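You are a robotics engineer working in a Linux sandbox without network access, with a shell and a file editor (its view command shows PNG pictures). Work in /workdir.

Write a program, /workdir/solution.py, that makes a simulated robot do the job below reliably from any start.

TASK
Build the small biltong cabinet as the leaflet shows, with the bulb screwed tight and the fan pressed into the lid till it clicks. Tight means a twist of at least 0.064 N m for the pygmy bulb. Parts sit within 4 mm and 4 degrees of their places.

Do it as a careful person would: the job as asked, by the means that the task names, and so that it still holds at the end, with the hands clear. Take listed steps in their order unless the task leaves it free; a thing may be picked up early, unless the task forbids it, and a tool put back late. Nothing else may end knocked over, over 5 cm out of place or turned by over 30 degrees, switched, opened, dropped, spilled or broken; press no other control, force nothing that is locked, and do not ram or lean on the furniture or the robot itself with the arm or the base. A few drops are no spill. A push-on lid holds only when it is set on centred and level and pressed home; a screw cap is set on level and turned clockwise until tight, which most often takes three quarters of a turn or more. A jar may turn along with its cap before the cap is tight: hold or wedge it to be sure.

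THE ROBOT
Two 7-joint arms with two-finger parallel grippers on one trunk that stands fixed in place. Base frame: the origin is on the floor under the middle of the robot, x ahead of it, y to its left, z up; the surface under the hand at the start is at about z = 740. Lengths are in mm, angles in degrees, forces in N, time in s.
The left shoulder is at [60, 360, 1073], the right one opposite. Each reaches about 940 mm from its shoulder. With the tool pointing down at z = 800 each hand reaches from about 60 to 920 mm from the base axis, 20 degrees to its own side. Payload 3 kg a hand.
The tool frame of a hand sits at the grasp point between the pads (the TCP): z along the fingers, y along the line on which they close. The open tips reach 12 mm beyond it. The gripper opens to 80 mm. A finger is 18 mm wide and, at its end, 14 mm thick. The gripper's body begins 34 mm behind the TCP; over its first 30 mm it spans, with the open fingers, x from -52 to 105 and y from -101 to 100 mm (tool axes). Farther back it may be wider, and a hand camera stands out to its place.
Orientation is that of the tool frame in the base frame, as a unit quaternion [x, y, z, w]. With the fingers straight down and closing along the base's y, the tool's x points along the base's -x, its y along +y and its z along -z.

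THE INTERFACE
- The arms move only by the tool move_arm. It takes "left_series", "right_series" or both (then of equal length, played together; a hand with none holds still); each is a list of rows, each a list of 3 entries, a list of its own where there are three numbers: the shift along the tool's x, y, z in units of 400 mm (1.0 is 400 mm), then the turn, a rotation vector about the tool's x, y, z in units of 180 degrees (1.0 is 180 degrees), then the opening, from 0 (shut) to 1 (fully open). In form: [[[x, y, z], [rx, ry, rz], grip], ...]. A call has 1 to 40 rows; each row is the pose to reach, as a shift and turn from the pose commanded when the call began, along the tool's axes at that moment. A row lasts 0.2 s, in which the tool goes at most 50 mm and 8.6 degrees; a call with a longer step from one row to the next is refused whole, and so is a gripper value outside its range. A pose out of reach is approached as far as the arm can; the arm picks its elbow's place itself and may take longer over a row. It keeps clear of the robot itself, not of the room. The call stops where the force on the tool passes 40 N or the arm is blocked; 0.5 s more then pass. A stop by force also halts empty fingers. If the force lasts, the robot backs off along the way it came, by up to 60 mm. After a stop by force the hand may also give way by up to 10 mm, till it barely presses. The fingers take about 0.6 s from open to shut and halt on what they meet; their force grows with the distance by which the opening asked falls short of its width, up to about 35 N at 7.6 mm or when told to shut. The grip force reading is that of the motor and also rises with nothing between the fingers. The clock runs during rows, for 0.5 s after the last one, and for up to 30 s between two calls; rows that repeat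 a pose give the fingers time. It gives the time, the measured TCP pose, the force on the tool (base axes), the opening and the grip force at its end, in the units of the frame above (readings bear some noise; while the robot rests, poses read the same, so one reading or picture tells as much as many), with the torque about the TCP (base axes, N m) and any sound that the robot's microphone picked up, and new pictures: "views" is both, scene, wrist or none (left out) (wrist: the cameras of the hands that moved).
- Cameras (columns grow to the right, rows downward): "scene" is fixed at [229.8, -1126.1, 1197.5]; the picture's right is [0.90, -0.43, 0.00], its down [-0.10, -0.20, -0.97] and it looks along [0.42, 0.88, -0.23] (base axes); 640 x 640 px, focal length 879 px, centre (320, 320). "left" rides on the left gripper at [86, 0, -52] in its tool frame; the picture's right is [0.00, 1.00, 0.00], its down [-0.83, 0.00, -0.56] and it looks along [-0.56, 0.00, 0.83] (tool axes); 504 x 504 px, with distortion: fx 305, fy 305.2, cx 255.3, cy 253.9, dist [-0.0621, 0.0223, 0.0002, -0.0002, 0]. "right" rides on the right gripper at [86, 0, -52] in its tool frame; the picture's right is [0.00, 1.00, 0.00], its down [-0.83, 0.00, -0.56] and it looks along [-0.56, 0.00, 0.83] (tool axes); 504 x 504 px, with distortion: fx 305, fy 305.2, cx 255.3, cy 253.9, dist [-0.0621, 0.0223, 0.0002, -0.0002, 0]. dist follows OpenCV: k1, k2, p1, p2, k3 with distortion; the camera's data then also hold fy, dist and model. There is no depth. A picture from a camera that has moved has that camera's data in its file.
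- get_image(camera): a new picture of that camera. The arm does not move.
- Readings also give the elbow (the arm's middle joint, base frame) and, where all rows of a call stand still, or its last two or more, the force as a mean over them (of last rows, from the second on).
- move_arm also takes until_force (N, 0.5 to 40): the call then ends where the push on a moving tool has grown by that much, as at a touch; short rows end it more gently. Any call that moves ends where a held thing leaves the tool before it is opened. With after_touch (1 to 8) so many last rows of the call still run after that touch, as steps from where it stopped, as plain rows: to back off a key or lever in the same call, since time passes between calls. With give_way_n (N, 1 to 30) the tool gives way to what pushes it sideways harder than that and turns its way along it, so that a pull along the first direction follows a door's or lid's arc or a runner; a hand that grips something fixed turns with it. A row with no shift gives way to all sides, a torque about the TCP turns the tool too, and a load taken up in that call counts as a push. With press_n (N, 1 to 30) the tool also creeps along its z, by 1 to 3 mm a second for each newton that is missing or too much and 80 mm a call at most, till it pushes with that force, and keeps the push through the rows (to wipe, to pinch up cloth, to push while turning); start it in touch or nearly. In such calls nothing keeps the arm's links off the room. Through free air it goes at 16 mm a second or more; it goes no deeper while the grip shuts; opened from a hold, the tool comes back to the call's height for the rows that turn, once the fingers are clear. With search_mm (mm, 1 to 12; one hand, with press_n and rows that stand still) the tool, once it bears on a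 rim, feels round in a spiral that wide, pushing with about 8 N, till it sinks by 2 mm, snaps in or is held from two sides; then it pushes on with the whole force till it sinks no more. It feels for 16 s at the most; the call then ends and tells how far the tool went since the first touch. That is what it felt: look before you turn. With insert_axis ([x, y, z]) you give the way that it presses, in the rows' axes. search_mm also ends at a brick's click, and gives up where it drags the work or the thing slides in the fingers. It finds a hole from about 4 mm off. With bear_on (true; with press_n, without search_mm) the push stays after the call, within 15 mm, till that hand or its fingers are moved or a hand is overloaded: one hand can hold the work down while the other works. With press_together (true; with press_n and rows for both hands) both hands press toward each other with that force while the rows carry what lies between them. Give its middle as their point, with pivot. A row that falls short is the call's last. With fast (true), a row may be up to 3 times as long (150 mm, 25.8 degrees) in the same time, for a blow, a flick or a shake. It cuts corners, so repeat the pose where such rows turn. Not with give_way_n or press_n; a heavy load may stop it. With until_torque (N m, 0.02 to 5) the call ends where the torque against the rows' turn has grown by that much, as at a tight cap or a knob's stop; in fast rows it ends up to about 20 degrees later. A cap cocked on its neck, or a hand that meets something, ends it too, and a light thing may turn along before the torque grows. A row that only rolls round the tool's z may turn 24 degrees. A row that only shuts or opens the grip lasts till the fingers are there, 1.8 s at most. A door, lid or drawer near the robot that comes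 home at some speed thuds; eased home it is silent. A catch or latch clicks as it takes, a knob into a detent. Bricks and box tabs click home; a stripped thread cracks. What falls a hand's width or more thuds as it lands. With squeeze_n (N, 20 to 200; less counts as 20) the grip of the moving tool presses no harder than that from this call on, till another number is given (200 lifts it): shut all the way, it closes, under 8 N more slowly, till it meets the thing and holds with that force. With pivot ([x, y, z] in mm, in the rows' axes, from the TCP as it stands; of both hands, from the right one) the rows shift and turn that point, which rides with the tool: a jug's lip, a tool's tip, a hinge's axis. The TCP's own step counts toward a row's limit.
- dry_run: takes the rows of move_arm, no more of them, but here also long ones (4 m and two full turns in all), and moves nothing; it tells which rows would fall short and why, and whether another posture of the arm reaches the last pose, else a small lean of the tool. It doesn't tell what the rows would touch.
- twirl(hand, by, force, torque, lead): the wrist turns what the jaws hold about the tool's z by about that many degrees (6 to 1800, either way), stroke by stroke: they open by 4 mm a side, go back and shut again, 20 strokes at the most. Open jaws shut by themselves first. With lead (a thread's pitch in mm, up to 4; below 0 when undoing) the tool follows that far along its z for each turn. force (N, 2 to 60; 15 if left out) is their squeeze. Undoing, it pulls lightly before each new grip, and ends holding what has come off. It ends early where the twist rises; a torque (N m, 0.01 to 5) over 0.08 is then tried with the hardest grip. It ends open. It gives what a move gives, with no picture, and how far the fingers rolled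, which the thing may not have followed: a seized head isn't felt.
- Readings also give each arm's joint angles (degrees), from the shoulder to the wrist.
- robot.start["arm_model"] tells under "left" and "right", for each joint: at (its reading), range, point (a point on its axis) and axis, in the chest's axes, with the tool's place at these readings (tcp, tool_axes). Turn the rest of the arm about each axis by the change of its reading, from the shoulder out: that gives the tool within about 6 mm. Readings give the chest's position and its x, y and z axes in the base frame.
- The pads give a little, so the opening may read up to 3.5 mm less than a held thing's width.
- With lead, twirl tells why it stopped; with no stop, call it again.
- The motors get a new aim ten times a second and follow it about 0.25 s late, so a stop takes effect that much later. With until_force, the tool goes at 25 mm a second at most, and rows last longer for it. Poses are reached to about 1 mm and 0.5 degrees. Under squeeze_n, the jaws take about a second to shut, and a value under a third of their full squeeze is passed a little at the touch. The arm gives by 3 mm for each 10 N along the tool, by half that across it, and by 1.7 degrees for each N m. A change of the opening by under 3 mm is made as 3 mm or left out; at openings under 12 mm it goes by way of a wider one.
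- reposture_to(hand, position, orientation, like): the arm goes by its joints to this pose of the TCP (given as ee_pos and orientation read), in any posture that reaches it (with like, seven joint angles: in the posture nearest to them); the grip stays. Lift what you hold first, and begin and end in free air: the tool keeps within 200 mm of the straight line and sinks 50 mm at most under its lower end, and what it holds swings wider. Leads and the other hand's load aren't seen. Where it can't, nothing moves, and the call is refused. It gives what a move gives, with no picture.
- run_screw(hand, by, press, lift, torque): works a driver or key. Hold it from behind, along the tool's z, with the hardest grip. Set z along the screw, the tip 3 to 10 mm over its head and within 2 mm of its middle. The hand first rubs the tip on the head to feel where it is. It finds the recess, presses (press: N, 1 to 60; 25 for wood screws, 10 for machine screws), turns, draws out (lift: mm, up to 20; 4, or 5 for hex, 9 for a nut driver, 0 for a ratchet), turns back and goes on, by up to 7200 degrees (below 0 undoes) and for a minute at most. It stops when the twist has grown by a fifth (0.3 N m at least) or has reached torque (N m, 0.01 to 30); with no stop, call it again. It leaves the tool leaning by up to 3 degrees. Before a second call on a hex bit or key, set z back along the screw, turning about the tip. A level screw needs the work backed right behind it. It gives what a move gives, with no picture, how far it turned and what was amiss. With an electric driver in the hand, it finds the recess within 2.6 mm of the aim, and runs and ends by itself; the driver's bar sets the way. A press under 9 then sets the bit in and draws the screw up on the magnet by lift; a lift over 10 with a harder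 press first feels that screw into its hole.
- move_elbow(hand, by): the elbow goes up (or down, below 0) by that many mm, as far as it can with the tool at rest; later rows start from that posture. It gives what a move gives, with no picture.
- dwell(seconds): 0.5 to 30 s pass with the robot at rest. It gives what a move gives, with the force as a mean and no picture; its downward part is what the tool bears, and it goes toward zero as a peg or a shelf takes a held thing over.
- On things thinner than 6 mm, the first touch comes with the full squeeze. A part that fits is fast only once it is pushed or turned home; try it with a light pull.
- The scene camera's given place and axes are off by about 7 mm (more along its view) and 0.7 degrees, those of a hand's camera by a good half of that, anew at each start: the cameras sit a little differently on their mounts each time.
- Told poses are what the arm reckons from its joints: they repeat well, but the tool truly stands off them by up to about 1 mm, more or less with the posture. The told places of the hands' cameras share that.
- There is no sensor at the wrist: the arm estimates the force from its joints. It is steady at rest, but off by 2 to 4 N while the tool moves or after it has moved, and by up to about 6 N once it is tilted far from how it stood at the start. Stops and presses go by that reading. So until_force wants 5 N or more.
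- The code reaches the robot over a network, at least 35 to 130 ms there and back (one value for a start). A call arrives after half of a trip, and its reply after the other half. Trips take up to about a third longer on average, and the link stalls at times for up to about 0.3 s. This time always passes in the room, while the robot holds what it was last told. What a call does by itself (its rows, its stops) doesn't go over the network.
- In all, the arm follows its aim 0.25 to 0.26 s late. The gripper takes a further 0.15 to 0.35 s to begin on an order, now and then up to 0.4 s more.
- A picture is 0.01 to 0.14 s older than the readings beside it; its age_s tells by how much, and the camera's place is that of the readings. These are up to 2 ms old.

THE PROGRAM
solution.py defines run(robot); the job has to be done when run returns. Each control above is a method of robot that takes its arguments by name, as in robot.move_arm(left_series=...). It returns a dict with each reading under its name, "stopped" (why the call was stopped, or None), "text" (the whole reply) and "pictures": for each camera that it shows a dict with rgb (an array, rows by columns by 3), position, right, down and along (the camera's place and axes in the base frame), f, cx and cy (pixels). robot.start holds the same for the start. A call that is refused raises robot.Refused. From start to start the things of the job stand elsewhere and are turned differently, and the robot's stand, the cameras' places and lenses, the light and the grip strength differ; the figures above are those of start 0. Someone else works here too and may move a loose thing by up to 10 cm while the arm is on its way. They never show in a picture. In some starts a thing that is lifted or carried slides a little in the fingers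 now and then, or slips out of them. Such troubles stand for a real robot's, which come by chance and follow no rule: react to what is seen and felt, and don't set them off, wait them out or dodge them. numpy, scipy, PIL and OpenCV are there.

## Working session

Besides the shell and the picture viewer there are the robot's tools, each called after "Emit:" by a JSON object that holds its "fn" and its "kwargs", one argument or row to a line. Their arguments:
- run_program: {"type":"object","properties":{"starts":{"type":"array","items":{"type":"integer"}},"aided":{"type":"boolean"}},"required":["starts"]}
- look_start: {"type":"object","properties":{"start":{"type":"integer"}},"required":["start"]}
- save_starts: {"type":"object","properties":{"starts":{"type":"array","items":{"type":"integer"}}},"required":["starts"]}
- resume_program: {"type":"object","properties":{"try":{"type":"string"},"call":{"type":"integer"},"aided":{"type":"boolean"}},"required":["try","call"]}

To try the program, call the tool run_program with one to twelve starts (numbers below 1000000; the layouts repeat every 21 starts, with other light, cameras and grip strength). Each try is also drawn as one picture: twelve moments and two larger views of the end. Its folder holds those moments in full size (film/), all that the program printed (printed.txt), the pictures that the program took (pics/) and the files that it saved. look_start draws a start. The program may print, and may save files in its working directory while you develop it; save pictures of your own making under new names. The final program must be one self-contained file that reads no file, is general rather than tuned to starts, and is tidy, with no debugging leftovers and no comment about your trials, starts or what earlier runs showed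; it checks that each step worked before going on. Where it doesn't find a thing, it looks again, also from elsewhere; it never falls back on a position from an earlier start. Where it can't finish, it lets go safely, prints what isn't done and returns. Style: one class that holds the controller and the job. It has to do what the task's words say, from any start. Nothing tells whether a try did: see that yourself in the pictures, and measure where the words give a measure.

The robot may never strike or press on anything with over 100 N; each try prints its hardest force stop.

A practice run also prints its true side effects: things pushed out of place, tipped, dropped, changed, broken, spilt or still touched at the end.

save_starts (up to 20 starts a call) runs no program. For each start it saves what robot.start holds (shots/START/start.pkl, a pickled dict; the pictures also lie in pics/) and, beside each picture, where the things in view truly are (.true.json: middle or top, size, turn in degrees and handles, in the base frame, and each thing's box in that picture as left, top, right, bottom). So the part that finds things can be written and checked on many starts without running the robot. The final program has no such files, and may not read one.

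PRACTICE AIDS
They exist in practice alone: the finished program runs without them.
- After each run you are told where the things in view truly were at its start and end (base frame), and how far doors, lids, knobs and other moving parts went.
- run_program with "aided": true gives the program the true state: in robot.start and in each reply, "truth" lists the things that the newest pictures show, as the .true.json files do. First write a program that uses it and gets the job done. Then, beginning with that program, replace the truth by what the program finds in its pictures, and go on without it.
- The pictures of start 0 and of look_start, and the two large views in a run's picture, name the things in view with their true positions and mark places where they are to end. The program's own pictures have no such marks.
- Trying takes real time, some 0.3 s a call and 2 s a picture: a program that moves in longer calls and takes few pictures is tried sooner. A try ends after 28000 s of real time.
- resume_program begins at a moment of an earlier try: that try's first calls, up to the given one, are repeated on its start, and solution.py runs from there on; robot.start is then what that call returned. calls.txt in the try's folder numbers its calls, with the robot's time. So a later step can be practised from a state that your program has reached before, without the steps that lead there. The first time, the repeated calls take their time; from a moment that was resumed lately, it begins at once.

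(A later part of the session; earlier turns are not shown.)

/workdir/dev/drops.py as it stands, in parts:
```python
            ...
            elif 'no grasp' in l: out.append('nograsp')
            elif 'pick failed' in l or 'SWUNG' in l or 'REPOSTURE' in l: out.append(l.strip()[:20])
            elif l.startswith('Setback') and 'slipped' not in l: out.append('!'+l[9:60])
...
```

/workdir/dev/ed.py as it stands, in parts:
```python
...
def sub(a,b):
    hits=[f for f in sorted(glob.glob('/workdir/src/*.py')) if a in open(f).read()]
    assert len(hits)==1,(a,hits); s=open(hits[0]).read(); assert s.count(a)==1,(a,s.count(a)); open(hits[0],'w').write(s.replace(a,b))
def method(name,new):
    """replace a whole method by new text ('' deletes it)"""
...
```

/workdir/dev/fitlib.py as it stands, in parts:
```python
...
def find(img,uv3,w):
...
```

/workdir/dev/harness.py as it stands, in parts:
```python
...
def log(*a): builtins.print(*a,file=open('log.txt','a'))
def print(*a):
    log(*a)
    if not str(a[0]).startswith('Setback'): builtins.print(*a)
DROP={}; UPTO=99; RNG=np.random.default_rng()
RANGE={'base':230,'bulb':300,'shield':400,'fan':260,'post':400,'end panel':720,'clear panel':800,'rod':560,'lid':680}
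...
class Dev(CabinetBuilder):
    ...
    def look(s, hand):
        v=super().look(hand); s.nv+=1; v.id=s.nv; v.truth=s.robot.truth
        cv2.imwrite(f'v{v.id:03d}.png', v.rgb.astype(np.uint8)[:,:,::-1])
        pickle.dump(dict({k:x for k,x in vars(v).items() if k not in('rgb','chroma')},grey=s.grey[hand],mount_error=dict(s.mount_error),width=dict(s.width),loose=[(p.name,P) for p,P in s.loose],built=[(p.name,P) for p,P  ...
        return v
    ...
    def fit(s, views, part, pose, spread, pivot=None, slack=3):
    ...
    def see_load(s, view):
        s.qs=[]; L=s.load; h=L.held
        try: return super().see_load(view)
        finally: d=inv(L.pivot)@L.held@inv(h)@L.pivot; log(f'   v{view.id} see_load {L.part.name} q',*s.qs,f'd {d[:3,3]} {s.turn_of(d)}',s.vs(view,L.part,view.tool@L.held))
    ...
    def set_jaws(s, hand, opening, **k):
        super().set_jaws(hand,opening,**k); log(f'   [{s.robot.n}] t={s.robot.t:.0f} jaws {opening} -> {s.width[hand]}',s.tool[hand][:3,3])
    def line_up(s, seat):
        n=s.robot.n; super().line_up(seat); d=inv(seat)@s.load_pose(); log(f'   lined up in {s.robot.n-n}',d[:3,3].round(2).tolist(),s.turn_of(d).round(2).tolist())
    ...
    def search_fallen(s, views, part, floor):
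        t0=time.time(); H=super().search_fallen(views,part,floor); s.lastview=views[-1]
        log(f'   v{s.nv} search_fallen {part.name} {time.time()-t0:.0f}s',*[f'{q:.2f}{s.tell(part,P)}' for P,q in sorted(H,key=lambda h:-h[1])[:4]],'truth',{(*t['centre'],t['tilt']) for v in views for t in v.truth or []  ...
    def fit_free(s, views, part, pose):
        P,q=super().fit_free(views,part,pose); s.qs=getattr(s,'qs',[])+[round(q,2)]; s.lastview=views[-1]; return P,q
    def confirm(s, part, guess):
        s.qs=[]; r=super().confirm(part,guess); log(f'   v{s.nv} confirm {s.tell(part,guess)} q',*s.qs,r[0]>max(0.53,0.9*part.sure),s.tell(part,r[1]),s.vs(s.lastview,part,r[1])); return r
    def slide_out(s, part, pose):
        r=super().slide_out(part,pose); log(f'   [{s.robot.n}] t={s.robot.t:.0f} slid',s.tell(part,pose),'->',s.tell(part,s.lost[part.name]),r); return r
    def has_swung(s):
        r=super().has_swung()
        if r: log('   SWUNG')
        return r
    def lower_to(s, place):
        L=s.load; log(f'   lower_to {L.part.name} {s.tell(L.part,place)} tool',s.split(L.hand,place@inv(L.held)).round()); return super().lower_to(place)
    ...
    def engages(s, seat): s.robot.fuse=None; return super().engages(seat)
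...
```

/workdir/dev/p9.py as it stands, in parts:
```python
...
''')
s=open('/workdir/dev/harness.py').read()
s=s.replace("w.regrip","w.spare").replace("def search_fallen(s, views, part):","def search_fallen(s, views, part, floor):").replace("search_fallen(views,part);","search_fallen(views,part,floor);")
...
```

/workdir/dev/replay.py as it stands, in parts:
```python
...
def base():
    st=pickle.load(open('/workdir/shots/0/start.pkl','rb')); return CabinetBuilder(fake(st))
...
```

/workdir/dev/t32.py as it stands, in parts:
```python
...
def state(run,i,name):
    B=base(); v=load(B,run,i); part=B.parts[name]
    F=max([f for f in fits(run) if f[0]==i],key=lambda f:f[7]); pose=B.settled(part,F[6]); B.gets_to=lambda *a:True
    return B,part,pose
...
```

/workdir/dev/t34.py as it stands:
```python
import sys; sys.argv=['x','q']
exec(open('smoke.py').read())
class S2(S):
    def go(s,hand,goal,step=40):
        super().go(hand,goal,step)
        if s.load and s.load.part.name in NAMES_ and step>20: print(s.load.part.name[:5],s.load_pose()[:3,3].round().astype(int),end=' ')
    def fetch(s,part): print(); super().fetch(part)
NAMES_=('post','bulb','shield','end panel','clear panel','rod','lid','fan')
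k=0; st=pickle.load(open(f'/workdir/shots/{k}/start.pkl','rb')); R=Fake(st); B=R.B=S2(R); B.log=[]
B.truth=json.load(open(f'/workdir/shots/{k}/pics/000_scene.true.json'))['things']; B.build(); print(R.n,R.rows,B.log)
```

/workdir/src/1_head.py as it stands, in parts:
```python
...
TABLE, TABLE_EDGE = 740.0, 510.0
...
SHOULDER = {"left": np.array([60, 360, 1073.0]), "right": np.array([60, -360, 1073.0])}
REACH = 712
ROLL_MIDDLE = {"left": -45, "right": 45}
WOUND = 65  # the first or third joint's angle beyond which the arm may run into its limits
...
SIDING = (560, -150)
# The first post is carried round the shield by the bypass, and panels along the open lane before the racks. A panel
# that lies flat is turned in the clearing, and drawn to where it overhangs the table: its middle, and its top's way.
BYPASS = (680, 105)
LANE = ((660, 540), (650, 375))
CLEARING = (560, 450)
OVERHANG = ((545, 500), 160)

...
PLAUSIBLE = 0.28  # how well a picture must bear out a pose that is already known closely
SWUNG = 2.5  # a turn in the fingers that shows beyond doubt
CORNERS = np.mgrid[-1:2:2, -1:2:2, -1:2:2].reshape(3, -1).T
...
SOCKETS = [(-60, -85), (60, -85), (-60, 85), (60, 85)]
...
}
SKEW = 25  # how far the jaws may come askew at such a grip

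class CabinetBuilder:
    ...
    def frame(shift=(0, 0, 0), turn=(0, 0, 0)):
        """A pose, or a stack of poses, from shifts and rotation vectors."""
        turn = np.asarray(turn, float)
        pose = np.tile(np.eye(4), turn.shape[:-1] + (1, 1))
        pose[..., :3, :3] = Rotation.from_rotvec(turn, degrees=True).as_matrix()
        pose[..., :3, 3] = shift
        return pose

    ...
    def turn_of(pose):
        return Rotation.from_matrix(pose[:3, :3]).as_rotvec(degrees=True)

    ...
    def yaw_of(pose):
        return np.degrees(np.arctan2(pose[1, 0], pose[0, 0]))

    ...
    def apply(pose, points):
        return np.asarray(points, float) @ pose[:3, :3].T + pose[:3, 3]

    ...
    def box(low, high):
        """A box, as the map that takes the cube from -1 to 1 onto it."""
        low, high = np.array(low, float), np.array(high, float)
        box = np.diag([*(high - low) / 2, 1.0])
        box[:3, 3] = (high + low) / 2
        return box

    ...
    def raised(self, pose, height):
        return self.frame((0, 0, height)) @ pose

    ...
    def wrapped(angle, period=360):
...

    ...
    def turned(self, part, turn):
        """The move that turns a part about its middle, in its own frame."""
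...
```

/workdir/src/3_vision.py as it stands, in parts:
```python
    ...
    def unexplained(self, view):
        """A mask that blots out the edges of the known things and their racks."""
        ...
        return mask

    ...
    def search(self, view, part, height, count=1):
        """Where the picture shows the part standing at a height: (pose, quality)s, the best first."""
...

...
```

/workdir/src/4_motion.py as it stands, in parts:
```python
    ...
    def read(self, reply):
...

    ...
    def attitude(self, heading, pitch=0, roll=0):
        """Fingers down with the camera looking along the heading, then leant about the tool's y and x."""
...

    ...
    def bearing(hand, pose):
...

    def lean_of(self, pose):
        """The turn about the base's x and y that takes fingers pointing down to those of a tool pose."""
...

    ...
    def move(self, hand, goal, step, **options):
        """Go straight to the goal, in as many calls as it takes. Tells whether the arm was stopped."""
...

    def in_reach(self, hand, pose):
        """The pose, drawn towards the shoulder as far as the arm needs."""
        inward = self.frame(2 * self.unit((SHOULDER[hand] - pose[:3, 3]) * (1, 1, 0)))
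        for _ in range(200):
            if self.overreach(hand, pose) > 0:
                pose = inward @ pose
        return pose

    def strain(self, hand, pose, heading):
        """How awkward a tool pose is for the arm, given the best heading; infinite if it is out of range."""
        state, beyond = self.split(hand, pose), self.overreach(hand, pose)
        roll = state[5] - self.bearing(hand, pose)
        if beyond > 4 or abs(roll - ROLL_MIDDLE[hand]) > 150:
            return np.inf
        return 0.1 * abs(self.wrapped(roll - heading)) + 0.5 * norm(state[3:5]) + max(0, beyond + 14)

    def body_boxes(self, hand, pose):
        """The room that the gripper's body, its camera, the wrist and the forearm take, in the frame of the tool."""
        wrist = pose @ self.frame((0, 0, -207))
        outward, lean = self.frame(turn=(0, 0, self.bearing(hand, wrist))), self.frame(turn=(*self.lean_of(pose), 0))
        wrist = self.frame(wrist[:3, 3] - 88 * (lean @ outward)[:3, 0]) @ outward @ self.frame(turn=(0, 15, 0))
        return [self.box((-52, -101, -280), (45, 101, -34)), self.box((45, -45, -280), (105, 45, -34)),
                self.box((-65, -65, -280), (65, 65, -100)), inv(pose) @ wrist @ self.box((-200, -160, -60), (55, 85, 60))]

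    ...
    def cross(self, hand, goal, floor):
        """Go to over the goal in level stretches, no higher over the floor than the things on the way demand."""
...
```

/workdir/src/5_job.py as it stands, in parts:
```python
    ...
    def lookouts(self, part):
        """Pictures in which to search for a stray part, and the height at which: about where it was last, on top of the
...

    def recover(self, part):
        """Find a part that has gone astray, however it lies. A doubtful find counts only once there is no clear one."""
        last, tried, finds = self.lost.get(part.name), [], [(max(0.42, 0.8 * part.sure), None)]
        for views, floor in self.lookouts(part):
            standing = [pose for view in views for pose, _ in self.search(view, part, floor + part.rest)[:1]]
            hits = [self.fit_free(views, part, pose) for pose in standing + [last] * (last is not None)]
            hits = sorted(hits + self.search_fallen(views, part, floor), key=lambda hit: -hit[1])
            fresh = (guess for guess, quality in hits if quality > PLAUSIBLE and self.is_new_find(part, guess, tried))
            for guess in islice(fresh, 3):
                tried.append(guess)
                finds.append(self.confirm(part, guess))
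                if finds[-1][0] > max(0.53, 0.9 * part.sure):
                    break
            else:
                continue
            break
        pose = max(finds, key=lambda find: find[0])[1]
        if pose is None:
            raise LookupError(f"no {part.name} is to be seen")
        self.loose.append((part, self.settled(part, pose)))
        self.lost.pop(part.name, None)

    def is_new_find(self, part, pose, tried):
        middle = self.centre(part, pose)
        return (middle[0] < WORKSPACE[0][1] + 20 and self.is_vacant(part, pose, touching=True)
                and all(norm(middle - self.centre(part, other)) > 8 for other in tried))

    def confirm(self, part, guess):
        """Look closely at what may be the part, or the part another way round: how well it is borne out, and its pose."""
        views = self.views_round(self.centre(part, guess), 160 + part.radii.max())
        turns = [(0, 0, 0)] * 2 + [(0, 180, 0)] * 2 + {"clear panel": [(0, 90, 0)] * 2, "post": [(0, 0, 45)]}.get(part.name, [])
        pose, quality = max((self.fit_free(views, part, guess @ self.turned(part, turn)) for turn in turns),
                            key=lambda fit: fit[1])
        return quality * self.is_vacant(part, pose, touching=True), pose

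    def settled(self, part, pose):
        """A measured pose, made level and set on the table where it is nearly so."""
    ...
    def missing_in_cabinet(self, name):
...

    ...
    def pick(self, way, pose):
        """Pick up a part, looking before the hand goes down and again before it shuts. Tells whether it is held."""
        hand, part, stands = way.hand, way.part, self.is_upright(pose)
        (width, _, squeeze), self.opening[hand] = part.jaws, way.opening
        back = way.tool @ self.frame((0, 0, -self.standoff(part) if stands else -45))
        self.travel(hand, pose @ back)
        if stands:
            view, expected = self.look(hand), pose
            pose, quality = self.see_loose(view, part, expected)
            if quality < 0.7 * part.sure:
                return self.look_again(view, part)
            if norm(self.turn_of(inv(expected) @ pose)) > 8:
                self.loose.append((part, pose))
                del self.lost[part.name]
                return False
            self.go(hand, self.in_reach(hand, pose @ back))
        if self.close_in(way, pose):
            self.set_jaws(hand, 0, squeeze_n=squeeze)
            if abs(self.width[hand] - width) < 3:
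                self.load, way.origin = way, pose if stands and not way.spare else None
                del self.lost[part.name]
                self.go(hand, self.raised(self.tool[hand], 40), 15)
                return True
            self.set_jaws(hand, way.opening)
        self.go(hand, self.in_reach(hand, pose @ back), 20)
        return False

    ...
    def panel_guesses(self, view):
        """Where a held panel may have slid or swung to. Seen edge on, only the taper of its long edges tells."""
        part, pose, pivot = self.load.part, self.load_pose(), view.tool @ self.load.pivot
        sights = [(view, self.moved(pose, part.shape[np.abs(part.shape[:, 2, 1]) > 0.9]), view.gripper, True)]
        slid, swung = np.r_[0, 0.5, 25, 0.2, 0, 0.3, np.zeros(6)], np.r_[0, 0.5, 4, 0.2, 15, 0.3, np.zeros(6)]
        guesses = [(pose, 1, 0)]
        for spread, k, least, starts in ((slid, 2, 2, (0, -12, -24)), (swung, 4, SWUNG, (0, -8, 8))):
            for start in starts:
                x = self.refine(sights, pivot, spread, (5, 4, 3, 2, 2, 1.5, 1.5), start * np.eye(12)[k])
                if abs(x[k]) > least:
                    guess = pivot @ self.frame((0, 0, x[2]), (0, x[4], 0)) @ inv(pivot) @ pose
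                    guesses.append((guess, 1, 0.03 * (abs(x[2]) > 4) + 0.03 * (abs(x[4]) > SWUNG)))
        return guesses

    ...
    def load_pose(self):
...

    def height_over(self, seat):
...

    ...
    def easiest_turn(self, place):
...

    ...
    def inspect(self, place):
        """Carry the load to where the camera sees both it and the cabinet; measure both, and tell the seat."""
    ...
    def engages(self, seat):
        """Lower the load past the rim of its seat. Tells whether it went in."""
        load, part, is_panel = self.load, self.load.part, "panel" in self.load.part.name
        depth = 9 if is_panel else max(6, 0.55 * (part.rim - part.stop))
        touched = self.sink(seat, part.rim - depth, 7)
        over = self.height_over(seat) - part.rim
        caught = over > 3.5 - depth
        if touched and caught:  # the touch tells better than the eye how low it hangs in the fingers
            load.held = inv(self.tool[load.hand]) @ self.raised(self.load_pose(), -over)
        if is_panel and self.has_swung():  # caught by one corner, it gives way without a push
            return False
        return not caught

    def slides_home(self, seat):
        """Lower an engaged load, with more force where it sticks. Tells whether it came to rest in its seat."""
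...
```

```bash
cd /workdir/dev; cat > p14.py <<'E'
from ed import *
sub("LANE = ((660, 540), (650, 375))\n","LANE = ((660, 540), (650, 375))\nSTAND = (620, 460)\n")
sub("BYPASS = (680, 105)\n","BYPASS = (680, 105)\nRAMP = (600, 0)\n")
sub("""# The first post is carried round the shield by the bypass, and panels along the open lane before the racks. A panel
# that lies flat is turned in the clearing, and drawn to where it overhangs the table: its middle, and its top's way.
""","""# The first post is carried round the shield by the bypass, rods rise at the ramp, and panels take the open lane before
# the racks. A panel is gripped anew at the stand. One that lies flat is turned in the clearing, and drawn to where it
# overhangs the table: its middle, and the way its top points.
""")
sub("SWUNG = 2.5  # a turn in the fingers that shows beyond doubt","SWUNG, SLID = 2.5, 4  # a turn and a shift in the fingers that show beyond doubt")
sub("0.03 * (abs(x[2]) > 4)","0.03 * (abs(x[2]) > SLID)")
sub('''        return 0.1 * abs(self.wrapped(roll - heading)) + 0.5 * norm(state[3:5]) + max(0, beyond + 14)
''','''        cramp = np.clip(self.backbend(hand, pose), 0, 30)
        return 0.1 * abs(self.wrapped(roll - heading)) + 0.5 * norm(state[3:5]) + max(0, beyond + 14) + cramp
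''')
sub('''    def in_reach(self, hand, pose):''','''    def wrist(self, hand, pose):
        """The wrist's frame at a tool pose: level, with x pointing away from the shoulder."""
        flange = pose @ self.frame((0, 0, -207))
        outward, lean = self.frame(turn=(0, 0, self.bearing(hand, flange))), self.frame(turn=(*self.lean_of(pose), 0))
        return self.frame(flange[:3, 3] - 88 * (lean @ outward)[:3, 0]) @ outward

    def backbend(self, hand, pose):
        """How far the hand is bent outwards from the line of the forearm, which it can be by little."""
        wrist = self.wrist(hand, pose)
        back, _, up = self.apply(inv(wrist), SHOULDER[hand])
        span, pointing = np.hypot(back, up), wrist[:3, :3].T @ pose[:3, 2]
        elbow = np.arccos(np.clip((FOREARM ** 2 + span ** 2 - UPPER_ARM ** 2) / (2 * FOREARM * span), -1, 1))
        return np.degrees(np.arctan2(up, -back) + elbow + np.arcsin(pointing[0])) - 78

    def in_reach(self, hand, pose):''')
sub("REACH = 712\n","UPPER_ARM, FOREARM, REACH = 327, 393, 712\n")
sub('''        wrist = pose @ self.frame((0, 0, -207))
        outward, lean = self.frame(turn=(0, 0, self.bearing(hand, wrist))), self.frame(turn=(*self.lean_of(pose), 0))
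        wrist = self.frame(wrist[:3, 3] - 88 * (lean @ outward)[:3, 0]) @ outward @ self.frame(turn=(0, 15, 0))
''','''        forearm = self.wrist(hand, pose) @ self.frame(turn=(0, 15, 0)) @ self.box((-200, -160, -60), (55, 85, 60))
''')
sub("inv(pose) @ wrist @ self.box((-200, -160, -60), (55, 85, 60))]","inv(pose) @ forearm]")
method('recover','''
    def recover(self, part):
        """Find a part that has gone astray, however it lies. A doubtful find counts only once there is no clear one."""
        clear = min(part.sure + 0.06, 0.58)
        finds = [(clear - 0.03, None)]
        for guess in self.sightings(part):
            finds.append(self.confirm(part, guess))
            if finds[-1][0] > clear:
                break
        pose = max(finds, key=lambda find: find[0])[1]
        if pose is None:
            raise LookupError(f"no {part.name} is to be seen")
        self.loose.append((part, self.settled(part, pose)))
        self.lost.pop(part.name, None)

    def sightings(self, part):
        """Poses at which a stray part may be, the likeliest few from each lookout."""
        last, tried = self.lost.get(part.name), []
        for views, floor in self.lookouts(part):
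            for view in views:
                view.mask = self.unexplained(view)
            standing = [pose for view in views for pose, _ in self.search(view, part, floor + part.rest)[:1]]
            hits = [self.fit_free(views, part, pose) for pose in standing + [last] * (last is not None)]
            hits = sorted(hits + self.search_fallen(views, part, floor), key=lambda hit: -hit[1])
            for guess in islice((pose for pose, quality in hits if quality > 0.25 and self.is_new_find(part, pose, tried)), 3):
                tried.append(guess)
                yield guess
''')
sub('''        pose, quality = max((self.fit_free(views, part, guess @ self.turned(part, turn)) for turn in turns),
                            key=lambda fit: fit[1])
''','''        fits = [self.fit_free(views, part, guess @ self.turned(part, turn)) for turn in turns]
        pose, quality = max(fits, key=lambda fit: fit[1] + 0.02 * fit[0][2, 2])
''')
sub("self.load, way.origin = way, pose if stands and not way.spare else None","self.load, way.true_grip, way.origin = way, way.held, pose if stands and not way.spare else None")
method('has_swung','''
    def has_shifted(self):
        """Whether the load was seen to slide or turn in the fingers since it was gripped."""
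        shift = inv(self.load.pivot) @ self.load.held @ inv(self.load.true_grip) @ self.load.pivot
        return abs(shift[2, 3]) > SLID or norm(self.turn_of(shift)) > SWUNG
''')
sub('''        if is_panel and self.has_swung():  # caught by one corner, it gives way without a push
            return False
        return not caught
''','''        if is_panel and not caught:  # caught by one corner, it gives way without a push
            before = load.held
            self.see_load(self.look(load.hand))
            caught = norm(self.turn_of(inv(before) @ load.held)) > SWUNG
            load.held = load.held if caught else before
        return not caught
''')
method('set_in','''
    def approach(self, seat):
        """Carry the load towards its seat by the way on which a fall would do the least harm."""
        load, route = self.load, []
        if "panel" in load.part.name and load.origin is not None:
            route = zip(LANE, (self.load_pose(), seat))
        elif load.part.name == "post" and self.missing_in_cabinet("post") == len(SOCKETS):
            route = [(BYPASS, seat)]
        elif load.part.name == "rod":  # crosswise, it bridges the cabinet
            crosswise = self.easiest_turn(self.raised(seat, 50) @ self.frame(turn=(0, 0, 90)))
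            route = [(RAMP, crosswise), (self.cabinet[:2, 3], crosswise)]
        for spot, pose in route:
            goal = self.frame((*spot, TABLE), self.turn_of(pose)) @ inv(load.held)
            self.cross(load.hand, goal, self.tool[load.hand][2, 3])

    def square_up(self):
        """Stand a panel on the table between loosened fingers and grip it anew: then it is level, at a known height."""
        load, hand, part = self.load, self.load.hand, self.load.part
        place = self.frame((*STAND, TABLE), (0, 0, self.yaw_of(self.load_pose())))
        self.lower_to(place)
        self.load = None
        self.set_jaws(hand, 12)
        self.move(hand, place @ inv(load.true_grip), 5)
        self.set_jaws(hand, 0)
        self.load, load.held = load, inv(self.tool[hand]) @ place
        self.go(hand, self.raised(self.tool[hand], 55))
        view = self.look(hand)
        pose, quality = self.fit([view], part, self.load_pose(), (12, 0.5, 1.5, 0.2, 0, 0.3))
        load.held = load.true_grip = inv(view.tool) @ pose if quality > PLAUSIBLE else load.held

    def set_in(self, place):
        """Set the load into its place, aiming anew and a little aside after each miss. Tells the seat."""
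        hand, part, is_panel = self.load.hand, self.load.part, "panel" in self.load.part.name
        place = inv(self.cabinet) @ self.easiest_turn(self.cabinet @ place)
        self.approach(self.cabinet @ place)
        for attempt, aside in enumerate(ASIDES):
            if is_panel and attempt % 3 == 0 and (attempt or self.load.origin is None):
                self.square_up()
            seat = self.inspect(place)
            if is_panel and self.has_shifted():
                self.square_up()
                seat = self.inspect(place)
            self.line_up(seat @ self.frame(1.5 * part.tolerance * np.array((*aside, 0))))
            if self.engages(seat) and self.slides_home(seat):
                return seat
            self.go(hand, self.raised(self.tool[hand], part.rim + 15 - self.height_over(seat)), 10)
        raise RuntimeError(f"the {part.name} doesn't go in")
''')
sub("SKEW = 25 ","ASIDES = [(0, 0), (0, 0), (1, 0), (0, 0), (-1, 0), (0, 1), (0, -1), (2, 0), (-2, 0), (0, 2), (0, -2)]  # tries at a seat\nSKEW = 25 ")
E
python3 p14.py; python3 - <<'E'
s=open('/workdir/dev/harness.py').read()
a=s.index("    def has_swung"); b=s.index("    def lower_to")
s=s[:a]+"    def square_up(s):\n        log('   SQUARE'); super().square_up()\n"+s[b:]
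s=s.replace("r[0]>max(0.53,0.9*part.sure)","r[0]>min(part.sure+0.06,0.58)")
s=s.replace("        v=super().look(hand); s.nv+=1;","        if s.robot.t>TMAX and not s.late: s.late=True; raise LookupError('OUT OF TEST TIME')\n        v=super().look(hand); s.nv+=1;").replace("    nv=0\n","    nv=0; late=False\n").replace("DROP={}; UPTO=99;","DROP={}; UPTO=99; TMAX=3000;")
open('/workdir/dev/harness.py','w').write(s)
E
sed -i "s/'SWUNG' in l/'SQUARE' in l/; s/|SWUNG|/|SQUARE|/; s/ or 'REPOSTURE' in l: out/: out/" drops.py; cd ..; dev/mk.sh; cd dev; cat mkexp.sh x3.py; python3 t34.py | sed 's/  */ /g; s/\] [a-z ]*\[/ > /g' | cut -c1-330 | sed -n '3,4p;14,22p'; python3 - <<'E'
from replay import *
B=base()
print(B.backbend('right',B.tool['right']),B.backbend('left',B.frame((598.6,161.7,844.7))@B.attitude(-200,-42)),B.backbend('left',B.frame((598.6,161.7,844.7))@B.attitude(-20,42)))
E
```

```text
1776 solution.py
#!/bin/bash
# usage: mkexp.sh expfile [run:view]   builds solution.py = src + harness + state + experiment
cd /workdir; cat src/[1-5]_*.py dev/harness.py > solution.py
if [ -n "$2" ]; then python3 - "$2" >> solution.py <<'P'
import sys,pickle,base64,numpy as np
run,i=sys.argv[1].split(':'); d=pickle.load(open(f'/workdir/runs/{run}/v{int(i):03d}.pkl','rb'))
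def L(x):
    if isinstance(x,np.ndarray): return ('A',x.tolist())
    if isinstance(x,dict): return {k:L(v) for k,v in x.items()}
    if isinstance(x,(list,tuple)): return [L(v) for v in x]
    if isinstance(x,np.generic): return x.item()
    return x
st={k:d.get(k) for k in('mount_error','greys','loose','built','cabinet','load','opening','racks','lost')}; st['mounts']={h:[np.mean(m,0)]*20 for h,m in d['mounts'].items()}
print('STATE=',repr(L(st))); print('call',d['call'],file=sys.stderr)
P
fi
cat dev/$1 >> solution.py; python3 -m py_compile solution.py
def run(robot):
    try:
        B=restore(robot); B.robot.verbose=260; part=B.parts['clear panel']; pose=B.lost.pop(part.name); B.loose.append((part,pose))
        print(robot.start['left_joint angles'],robot.start['left_elbow'],robot.start['left_ee_pos'])
        try: B.install(part,B.frame(STEPS[9][1],(0,0,90)))
        except RuntimeError as e: print(e, traceback.format_exc()[-700:])
        print(B.robot.last['left_joint angles'],B.robot.last['left_elbow'])
    except Exception: print(traceback.format_exc()[-900:])
bulb [670 15 808 > 627 102 808 > 627 102 832 > 598 160 832 > 598 160 894 > 598 160 895] 
shiel [867 5 780 > 835 23 780 > 835 23 792 > 819 32 792 > 819 32 804 > 724 87 804 > 724 87 816 > 708 96 816 > 708 96 828 > 661 123 828 > 661 123 876 > 598 160 876 > 598 160 876 > 598 160 876] 
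rod [ 660 -150 816 > 629 -59 816 > 629 -59 936 > 624 -47 936 > 624 -47 948 > 600 0 948 > 600 0 948 > 600 34 948 > 600 34 984 > 598 160 984 > 598 160 984 > 629 160 984 >  629 160 1048 >  629 160 1048] 
rod [ 694 -150 816 > 643 -59 816 > 643 -59 936 > 635 -47 936 > 635 -47 948 > 600 0 948 > 600 0 948 > 600 23 948 > 600 23 960 > 600 34 960 > 600 34 984 > 598 160 984 > 598 160 984 > 598 160 984 >  598 160 1048] between_supports end panel 16 [ 598. 140. 1050.5 -0. 0. 90. ]
rod [ 598 160 1048] 
rod [ 730 -150 816 > 669 -71 816 > 669 -71 924 > 658 -59 924 > 658 -59 936 > 647 -47 936 > 647 -47 948 > 600 0 948 > 600 0 948 > 600 23 948 > 600 23 960 > 600 34 960 > 600 34 984 > 598 160 984 > 598 160 984 > 567 160 984 >  567 160 1048 >  567 160 1048] 
lid [ 883 -187 780 >  860 -159 780 >  860 -159 804 > 769 -48 804 > 769 -48 972 > 758 -34 972 > 758 -34 984 > 598 160 984 > 598 160 972 > 598 160 972] 
fan [ 560 -150 780 > 569 -80 780 > 569 -80 924 > 579 5 924 > 579 5 984 > 581 19 984 > 581 19 996 > 589 90 996 >  589 90 1008 >  598 160 1008 >  598 160 1064 >  598 160 1064] The cabinet is built.
402 3329 ['base:l-9/0/c0', 'shield:r205/42/c27', 'fan:r29/0/c0', 'rod:r90/0/c76', 'rod:r90/0/c73', 'lid:r195/21/c12', 'fan:r20/0/c0']
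-58.49635508833846 32.96332835681328 32.96332835681328
```

```bash
cd /workdir && ls && wc -l src/*.py && cat dev/mk.sh && ls runs 2>/dev/null | tail -20
```

```text
__pycache__
dev
pics
runs
shots
solution.py
src
src_026
src_029
src_031
start0
tools_list.py
  199 src/1_head.py
  122 src/2_parts.py
  308 src/3_vision.py
  215 src/4_motion.py
  783 src/5_job.py
 1627 total
#!/bin/bash
cd /workdir; cat src/[1-5]_*.py > solution.py
[ "$1" = final ] || cat dev/harness.py >> solution.py
python3 -m py_compile solution.py && wc -l solution.py
032_start69
032_start70
033_start63
033_start64
033_start65
033_start66
033_start67
033_start68
033_start69
033_start70
034_start63
034_start64
034_start65
034_start66
034_start67
034_start68
034_start69
034_start70
034_start71
034_start72
```

```bash
cd /workdir && cat src/1_head.py src/2_parts.py
```

```text
"""Build the small biltong cabinet: base, bulb, shield, posts, panels, rods, lid and fan.

Lengths are in mm and angles in degrees. A pose is a 4 x 4 matrix in the robot's base frame.
A part's own frame has its origin in the middle of its foot and z up; a rod's lies on its axis.
"""
from itertools import combinations, groupby, islice, product, takewhile
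from types import SimpleNamespace

import cv2
import numpy as np
from numpy.linalg import inv, norm
from scipy.ndimage import map_coordinates
from scipy.spatial.transform import Rotation

# The robot and its workspace.
TABLE, TABLE_EDGE = 740.0, 510.0
WORKSPACE = ((TABLE_EDGE, 950), (-290, 690))
SHOULDER = {"left": np.array([60, 360, 1073.0]), "right": np.array([60, -360, 1073.0])}
UPPER_ARM, FOREARM, REACH = 327, 393, 712
ROLL_MIDDLE = {"left": -45, "right": 45}
WOUND = 65  # the first or third joint's angle beyond which the arm may run into its limits
FINGERS_DOWN = np.diag([-1.0, 1.0, -1.0, 1.0])
PARKED = {"left": (400, 550, 1050), "right": (420, -400, 1050)}
TRAVEL_HEIGHT = 1025
HOVER = 8
PACE, CARRYING_PACE = 40, 14  # mm a row

# Both hands reach the site with their fingers straight down; the siding is clear of the finished cabinet.
SITE = (598, 160)
SIDING = (560, -150)
# The first post is carried round the shield by the bypass, rods rise at the ramp, and panels take the open lane before
# the racks. A panel is gripped anew at the stand. One that lies flat is turned in the clearing, and drawn to where it
# overhangs the table: its middle, and the way its top points.
BYPASS = (680, 105)
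RAMP = (600, 0)
LANE = ((660, 540), (650, 375))
STAND = (620, 460)
CLEARING = (560, 450)
OVERHANG = ((545, 500), 160)

# Sweeps of the survey: hand, its place, its heading and pitch. Calibration: distance, heading, pitch, roll.
SWEEPS = [[("left", (700, 550, 1060), 0, -15), ("left", (680, 380, 1060), 0, -10), ("left", (680, 190, 1040), -20, 0),
           ("right", (660, -30, 1025), 20, 0), ("right", (720, -150, 1025), 0, 0)],
          [("left", (720, 420, 1060), 70, 0), ("left", (640, 470, 1060), 30, 0), ("left", (720, 150, 1040), -45, 0),
           ("right", (700, 30, 1050), 45, 0), ("right", (640, -120, 1040), -20, 0)],
          [("left", (520, 480, 1060), 0, 0), ("left", (500, 250, 1060), 0, 0), ("right", (500, -100, 1040), 0, 0)]]
CALIBRATION_VIEWS = [(260, 0, 0, 0), (180, 0, -25, 0), (230, 70, -10, 0), (330, 35, 0, 0), (220, 20, -10, -18),
                     (220, -20, -10, 18), (230, -70, -10, 0)]
EDGE_DIRECTIONS = 16
PLAUSIBLE = 0.28  # how well a picture must bear out a pose that is already known closely
SWUNG, SLID = 2.5, 4  # a turn and a shift in the fingers that show beyond doubt
CORNERS = np.mgrid[-1:2:2, -1:2:2, -1:2:2].reshape(3, -1).T

# The leaflet's steps after the base: the part, its place and its turn in the base's frame.
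SOCKETS = [(-60, -85), (60, -85), (-60, 85), (60, 85)]
STEPS = [("bulb", (0, 0, 44.5), 0), ("shield", (0, 0, 34.5), 0), *[("post", (x, y, 10), 0) for x, y in SOCKETS],
         *[("end panel", (0, y, 35), 0) for y in (-85, 85)], *[("clear panel", (x, 0, 35), 90) for x in (-60, 60)],
         *[("rod", (x, 0, 188), 90) for x in (31, 0, -31)], ("lid", (0, 0, 197), 0), ("fan", (0, 0, 214), 0)]

# size: half length, half width, bottom and top. symmetry: the turn that leaves it the same, 0 if round.
# tint: a disc in log(R/G), log(G/B), measured against the table. rest: its height as it is laid out.
# sure: how well a picture must bear it out.
WOOD, RED = (0.14, 0.30, 0.27), (0.55, 0.4, 0.5)
LOOKS = {
    "base": dict(size=(81, 106, 0, 34.5), symmetry=180, tint=WOOD, rest=0, sure=0.56),
    "lid": dict(size=(81, 106, 0, 15.5), symmetry=180, tint=WOOD, rest=0, sure=0.62),
    "post": dict(size=(10, 10, 0, 195), symmetry=90, tint=RED, rest=6, sure=0.45),
    "end panel": dict(size=(55, 2, 0, 168), symmetry=180, tint=WOOD, rest=8, sure=0.43),
    "clear panel": dict(size=(80, 2, 0, 168), symmetry=180, tint=(-0.4, -0.1, 0.36), rest=8, sure=0.4),
    "rod": dict(size=(100, 6, -6, 6), symmetry=180, tint=(0.3, 0.45, 0.33), rest=24, sure=0.7),
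    "fan": dict(size=(23, 23, 0, 32), symmetry=0, tint=(-0.55, -0.65, 0.6), rest=0, sure=0.5),
    "shield": dict(size=(28, 28, 0, 69), symmetry=0, tint=(-0.05, -0.1, 0.4), rest=0, sure=0.62),
    "bulb": dict(size=(13.3, 13.3, 0, 55), symmetry=0, tint=(-0.06, -0.08, 0.34), rest=4, sure=0.55),
    "post top": dict(size=(10, 10, 0, 195), symmetry=90, tint=RED, rest=10, sure=0.4),
    "frame": dict(size=(70, 95, 0, 205), symmetry=180, tint=RED, rest=0, sure=0.4),
}
RACKS = {"post": (23, 23, -6, 26), "end panel": (45, 12, -8, 40), "clear panel": (45, 12, -8, 40),
         "rod": (70, 18, -24, 4), "bulb": (18, 18, -4, 14)}
BOSSES = {"base": (14, 14, 34.5, 57), "lid": (21, 21, 15.5, 32)}

# grip: the grasp point's offset towards the camera, its height, and the steps in which the hand may turn round it.
# jaws: their width on it and around it, and their squeeze. heading: the hand's best one, against its arm.
# lean: the tool axis about which the hand may lean to reach it, and how far.
# play: how far it may shift along and turn about the heading, the jaws' line and the vertical in the fingers.
# overlook: the offset from its seat, outwards and up, at which the camera sees both. rim: the height at which it
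# would be caught if it missed. stop: the height at which it comes to rest. tolerance: how well it is lined up.
HANDLING = {
    "base": dict(hands=("left", "right"), grip=(0, 57, 10), jaws=(27.5, 60, 200), heading=0, lean=(1, 48),
                 play=(4, 2, 4, 1, 2, 15)),
    "bulb": dict(hands=("right",), grip=(0, 42, 10), jaws=(26.5, 48, 20), heading=0, lean=(1, 0),
                 play=(1, 0.7, 2, 0, 2, 0), overlook=(0, 110), rim=12, stop=7.5, tolerance=0.7),
    "shield": dict(hands=("right", "left"), grip=(0, 63, 10), jaws=(56.2, 80, 20), heading=180, lean=(1, 48),
                   play=(2, 1, 2, 0, 2, 0), overlook=(0, 100), rim=5.5, stop=0, tolerance=0.8),
    "post": dict(hands=("left",), grip=(0, 172.5, 90), jaws=(20.2, 44, 200), heading=0, lean=(0, 0),
                 play=(2, 0.8, 2, 0.6, 1.5, 0.8), overlook=(0, 66), rim=24.5, stop=0, tolerance=0.4),
    "end panel": dict(hands=("left",), grip=(15.5, 145.5, 180), jaws=(4, 28, 200), heading=0, lean=(0, 7),
                      play=(3, 0.5, 2, 0.2, 1, 0.3), overlook=(30, 182), rim=170, stop=0, tolerance=0.6),
    "clear panel": dict(hands=("left",), grip=(45, 145.5, 180), jaws=(4, 28, 200), heading=0, lean=(0, 7),
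                        play=(3, 0.5, 2, 0.2, 1, 0.3), overlook=(30, 182), rim=170, stop=0, tolerance=0.6),
    "rod": dict(hands=("right",), grip=(20, 2.5, 180), jaws=(10.8, 18, 200), heading=0, lean=(1, 0),
                play=(3, 0.6, 2, 0, 2, 0.6), overlook=(0, 120), rim=21, stop=0, tolerance=0.9),
    "lid": dict(hands=("right",), grip=(0, 31.5, 10), jaws=(53.2, 80, 200), heading=180, lean=(1, 48),
                play=(2, 1, 2, 0.6, 1.5, 8), overlook=(0, 35), rim=8, stop=0, tolerance=1.0),
    "fan": dict(hands=("right",), grip=(0, 29, 10), jaws=(44.8, 66, 200), heading=0, lean=(1, 36),
                play=(2, 0.8, 2, 0, 2, 0), overlook=(0, 110), rim=15, stop=1.2, tolerance=0.6),
}
# Where else a stray part may be gripped, to be put down and taken again; the turn about its length by which it yields
# to the jaws; and the tilts at which it may be let go: it rights itself from the small ones, and lies at 90.
SPARE_GRIPS = {
    "post": ([(0, 0, z) for z in (165, 130, 97.5)], (0, 0, 20), (0, 90)),
    "rod": ([(x, 0, 0) for x in (45, -45, 80, -80)], (20, 0, 0), (0,)),
    "shield": ([(0, 0, z) for z in (55, 38, 18)], (0, 0, 0), (0, 12, 24, 90)),
    "bulb": ([(0, 0, 37)], (0, 0, 0), (90,)),
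    "fan": ([(0, 0, 16)], (0, 0, 0), (0, 15, 30, 45, 90)),
}
ASIDES = [(0, 0), (0, 0), (1, 0), (0, 0), (-1, 0), (0, 1), (0, -1), (2, 0), (-2, 0), (0, 2), (0, -2)]  # tries at a seat
SKEW = 25  # how far the jaws may come askew at such a grip


class CabinetBuilder:
    """Finds the parts with the hand cameras, and puts them together with both arms."""

    def __init__(self, robot):
        self.robot = robot
        self.random = np.random.default_rng(0)
        self.parts = self.describe_parts()
        self.tool, self.width, self.joints, self.sounds = {}, {}, {}, ""
        self.read(robot.start)
        self.first_posture = dict(self.joints)
        self.opening = {hand: min(width, 80) for hand, width in self.width.items()}
        self.mounts = {hand: [inv(self.tool[hand]) @ self.camera_pose(robot.start["pictures"][hand])]
                       for hand in SHOULDER}
        self.mount_error = {hand: np.eye(4) for hand in SHOULDER}
        self.grey = {}
        self.loose = []  # (part, pose) of what is known to lie about
        self.built = []  # (part, place in the cabinet)
        self.racks = []  # (rack, pose)
        self.lost = {}  # for a kind of part, where one that has gone astray was last
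        self.load = None
        self.cabinet = None

    # ------------------------------------------------------------------ geometry

    @staticmethod
    def frame(shift=(0, 0, 0), turn=(0, 0, 0)):
        """A pose, or a stack of poses, from shifts and rotation vectors."""
        turn = np.asarray(turn, float)
        pose = np.tile(np.eye(4), turn.shape[:-1] + (1, 1))
        pose[..., :3, :3] = Rotation.from_rotvec(turn, degrees=True).as_matrix()
        pose[..., :3, 3] = shift
        return pose

    @staticmethod
    def turn_of(pose):
        return Rotation.from_matrix(pose[:3, :3]).as_rotvec(degrees=True)

    @staticmethod
    def yaw_of(pose):
        return np.degrees(np.arctan2(pose[1, 0], pose[0, 0]))

    @staticmethod
    def apply(pose, points):
        return np.asarray(points, float) @ pose[:3, :3].T + pose[:3, 3]

    @staticmethod
    def unit(vectors):
        return vectors / np.maximum(norm(vectors, axis=-1, keepdims=True), 1e-9)

    @staticmethod
    def box(low, high):
        """A box, as the map that takes the cube from -1 to 1 onto it."""
        low, high = np.array(low, float), np.array(high, float)
        box = np.diag([*(high - low) / 2, 1.0])
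        box[:3, 3] = (high + low) / 2
        return box

    def outside(self, box, points):
        """How far points lie from a box; below zero inside it."""
        excess = (np.abs(self.apply(inv(box), points)) - 1) * norm(box[:3, :3], axis=0)
        return norm(np.maximum(excess, 0), axis=-1) + np.minimum(excess.max(-1), 0)

    def raised(self, pose, height):
        return self.frame((0, 0, height)) @ pose

    @staticmethod
    def is_upright(pose):
        return pose[2, 2] > np.cos(np.radians(25))

    @staticmethod
    def wrapped(angle, period=360):
        return (angle + period / 2) % period - period / 2

    def centre(self, part, pose):
        return self.apply(pose, part.box[:3, 3])

    def turned(self, part, turn):
        """The move that turns a part about its middle, in its own frame."""
        return self.frame(part.box[:3, 3], turn) @ self.frame(-part.box[:3, 3])

    # ------------------------------------------------------------------ the parts' shapes
    # A shape is a list of samples (point, surface normal, direction into the face).
    # Samples of a round skin have no such direction: they count where they lie on the silhouette.

    def face(self, corners, normal=(0, 0, 1)):
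        """The border of a flat face, counter-clockwise about its normal; clockwise for a hole."""
        corners, samples = np.array(corners, float), []
        for start, end in zip(corners, np.roll(corners, -1, 0)):
            length, along = norm(end - start), self.unit(end - start)
            trim = min(1.5, length / 4)
            for step in np.linspace(trim, length - trim, int(np.clip(length / 4, 5, 30))):
                samples.append([start + step * along, normal, np.cross(normal, along)])
        return np.array(samples)

    def rectangle(self, x, y, half_x, half_y, z):
        return [(x + a * half_x, y + b * half_y, z) for a, b in ((-1, -1), (1, -1), (1, 1), (-1, 1))]

    def prism(self, section, height):
        """Both ends and the outer side faces of an upright prism."""
        section = np.array(section, float)
        low, high = (np.c_[section, np.full(len(section), z)] for z in (0, height))
        faces = [self.face(high), self.face(low[::-1], (0, 0, -1))]
        for i in range(len(section)):
            normal = self.unit(np.cross(low[i] - low[i - 1], (0, 0, 1)))
            if (low @ normal).max() < low[i] @ normal + 0.1:
                faces.append(self.face([low[i - 1], low[i], high[i], high[i - 1]], normal))
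        return np.concatenate(faces)

    @staticmethod
    def revolve(rings, count):
        """Turn samples that lie in the x-z plane about the z axis."""
        turns = Rotation.from_euler("z", np.arange(count) * 360 / count, degrees=True).as_matrix()
        return np.einsum("tij,rsj->rtsi", turns, np.array(rings, float)).reshape(-1, 3, 3)

    def circle(self, radius, z):
        return self.revolve([[(radius, 0, z), (0, 0, 1), (-1, 0, 0)]], max(32, int(2.4 * radius)))

    def rims(self, radius, height):
        """Where a cylinder's wall ends."""
        return self.revolve([[(radius, 0, 0), (1, 0, 0), (0, 0, 1)], [(radius, 0, height), (1, 0, 0), (0, 0, -1)]], 48)

    def skin(self, profile):
        """A surface of revolution from its (radius, height) corners, bottom to top."""
        profile, rings, previous = np.array(profile, float), [], None
        for start, end in zip(profile, profile[1:]):
            slope = np.arctan2(start[0] - end[0], end[1] - start[1])
            places = [(start, a) for a in np.arange(previous, slope, 0.2)] if previous is not None else []
            count = max(2, int(norm(end - start) / 4))
            places += [(start + (end - start) * (k + 0.5) / count, slope) for k in range(count)]
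            rings += [[(r, 0, z), (np.cos(a), 0, np.sin(a)), (0, 0, 0)] for (r, z), a in places]
            previous = slope
        return self.revolve(rings, 72)

    def moved(self, pose, shape):
        shape = shape @ pose[:3, :3].T
        shape[:, 0] += pose[:3, 3]
        return shape

    def shape_at(self, part, pose):
        return self.moved(pose, part.shape if self.is_upright(pose) else part.tipped_shape)

    def describe_shapes(self):
        """What shows of each part when it stands, and when it is tipped."""
        corner = np.array([(10, -2.5), (4, -2.5), (4, 2.5), (10, 2.5), (10, 10)])
        grooved = np.concatenate([corner @ self.frame(turn=(0, 0, 90 * k))[:2, :2].T for k in range(4)])
        post_top = self.face(np.c_[grooved, np.full(len(grooved), 195)])
        notch = ((8.7, 168), (7, 164.5), (7, 147), (-7, 147), (-7, 164.5), (-8.7, 168))
        notches = [(x + dx, z) for x in (31, 0, -31) for dx, z in notch]
        stand_up, lay_down = self.frame((0, 2, 0), (90, 0, 0)), self.frame((-100, 0, 0), (0, 90, 0))
        collar = [[(26.5, 0, 32), (-1, 0, 0.1), (1, 0, 0)], [(26.5, 0, 15.5), (1, 0, 0), (0, 0, -1)]]
        shapes = {
            "base": [self.face(self.rectangle(0, 0, 81, 106, 34.5))]
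                    + [self.face(self.rectangle(x, y, 10.5, 10.5, 34.5)[::-1]) for x, y in SOCKETS],
            "bulb": [self.skin([(0, 17.5), (7.8, 17.5), (13.25, 26.8), (13.25, 46.7), (5, 55), (0, 55)]),
                     self.circle(5, 55)],
            "shield": [self.circle(28.1, 69)],
            "post": [self.prism(grooved, 195)],
            "post top": [post_top],
            "frame": [self.moved(self.frame((x, y, 10)), post_top) for x, y in SOCKETS],
            "end panel": [self.moved(stand_up, self.prism([(-55, 0), (55, 0), (55, 168), *notches, (-55, 168)], 4))],
            "clear panel": [self.moved(stand_up, self.prism([(-80, 0), (80, 0), (80, 168), (-80, 168)], 4))],
            "rod": [self.moved(lay_down, self.skin([(0, 0), (6, 0), (6, 200), (0, 200)]))],
            "lid": [self.face(self.rectangle(0, 0, 81, 106, 15.5)), self.revolve(collar, 64)],
            "fan": [self.circle(23, 32), self.skin([(0, 0), (23, 0), (23, 32)])],
        }
        flanks = {"shield": [self.skin([(28.1, 0), (28.1, 69), (0, 77)]), self.rims(28.1, 69)],
                  "fan": [self.rims(23, 32)], "bulb": [self.skin([(0, 0), (6.8, 3), (6.8, 17.5)])]}
        return {name: (np.concatenate(pieces), np.concatenate(pieces + flanks.get(name, [])))
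                for name, pieces in shapes.items()}

    def solid(self, half_x, half_y, bottom, top):
        """A box, and points that fill it."""
        low, high = (-half_x, -half_y, bottom), (half_x, half_y, top)
        ticks = [np.linspace(a, b, int((b - a) / 12) + 3) for a, b in zip(low, high)]
        return SimpleNamespace(box=self.box(low, high), bulk=np.stack(np.meshgrid(*ticks), -1).reshape(-1, 3), top=top)

    def describe_parts(self):
        parts, shapes = {}, self.describe_shapes()
        for name, looks in LOOKS.items():
            part = parts[name] = self.solid(*looks["size"])
            vars(part).update(looks, **HANDLING.get(name, {}), name=name)
            part.shape, part.tipped_shape = shapes[name]
            part.radii = np.sqrt((part.box[:3, :3] ** 2).sum() - np.diag(part.box)[:3] ** 2)
            part.rack = self.solid(*RACKS[name]) if name in RACKS else None
            part.spare_spots, part.yielding, part.tilts = SPARE_GRIPS.get(name, ([], (0, 0, 0), (0,)))
            part.ends = [self.turned(part, (turn, 0, 0)) for turn in (0, 180)[:1 + (name in ("post", "clear panel"))]]
            if name in BOSSES:
                part.bulk = np.r_[part.bulk, self.solid(*BOSSES[name]).bulk]
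            if not part.symmetry:
                radius = part.size[0]
                part.bulk[:, :2] *= radius / np.maximum(norm(part.bulk[:, :2], axis=1, keepdims=True), radius)
        return parts

    def pad_borders(self, hand):
        """The edges of the black finger pads that a hand's own camera sees, in the tool frame."""
        y, samples = self.width[hand] / 2 + 9.4, []
        for s in (-1, 1):
            samples += [[(9, s * y, z), (1, 0, 0), (0, -s, 0)] for z in np.linspace(-4, 8.5, 10)]
            samples += [[(9, s * (y - dy), 9.95), (1, 0, 0), (0, 0, -1)] for dy in np.linspace(1, 7, 10)]
            samples += [[(-9, s * (y - dy), -4.95), (0, 0, -1), (1, 0, 0)] for dy in np.linspace(2, 7, 10)]
        return np.array(samples, float)
```

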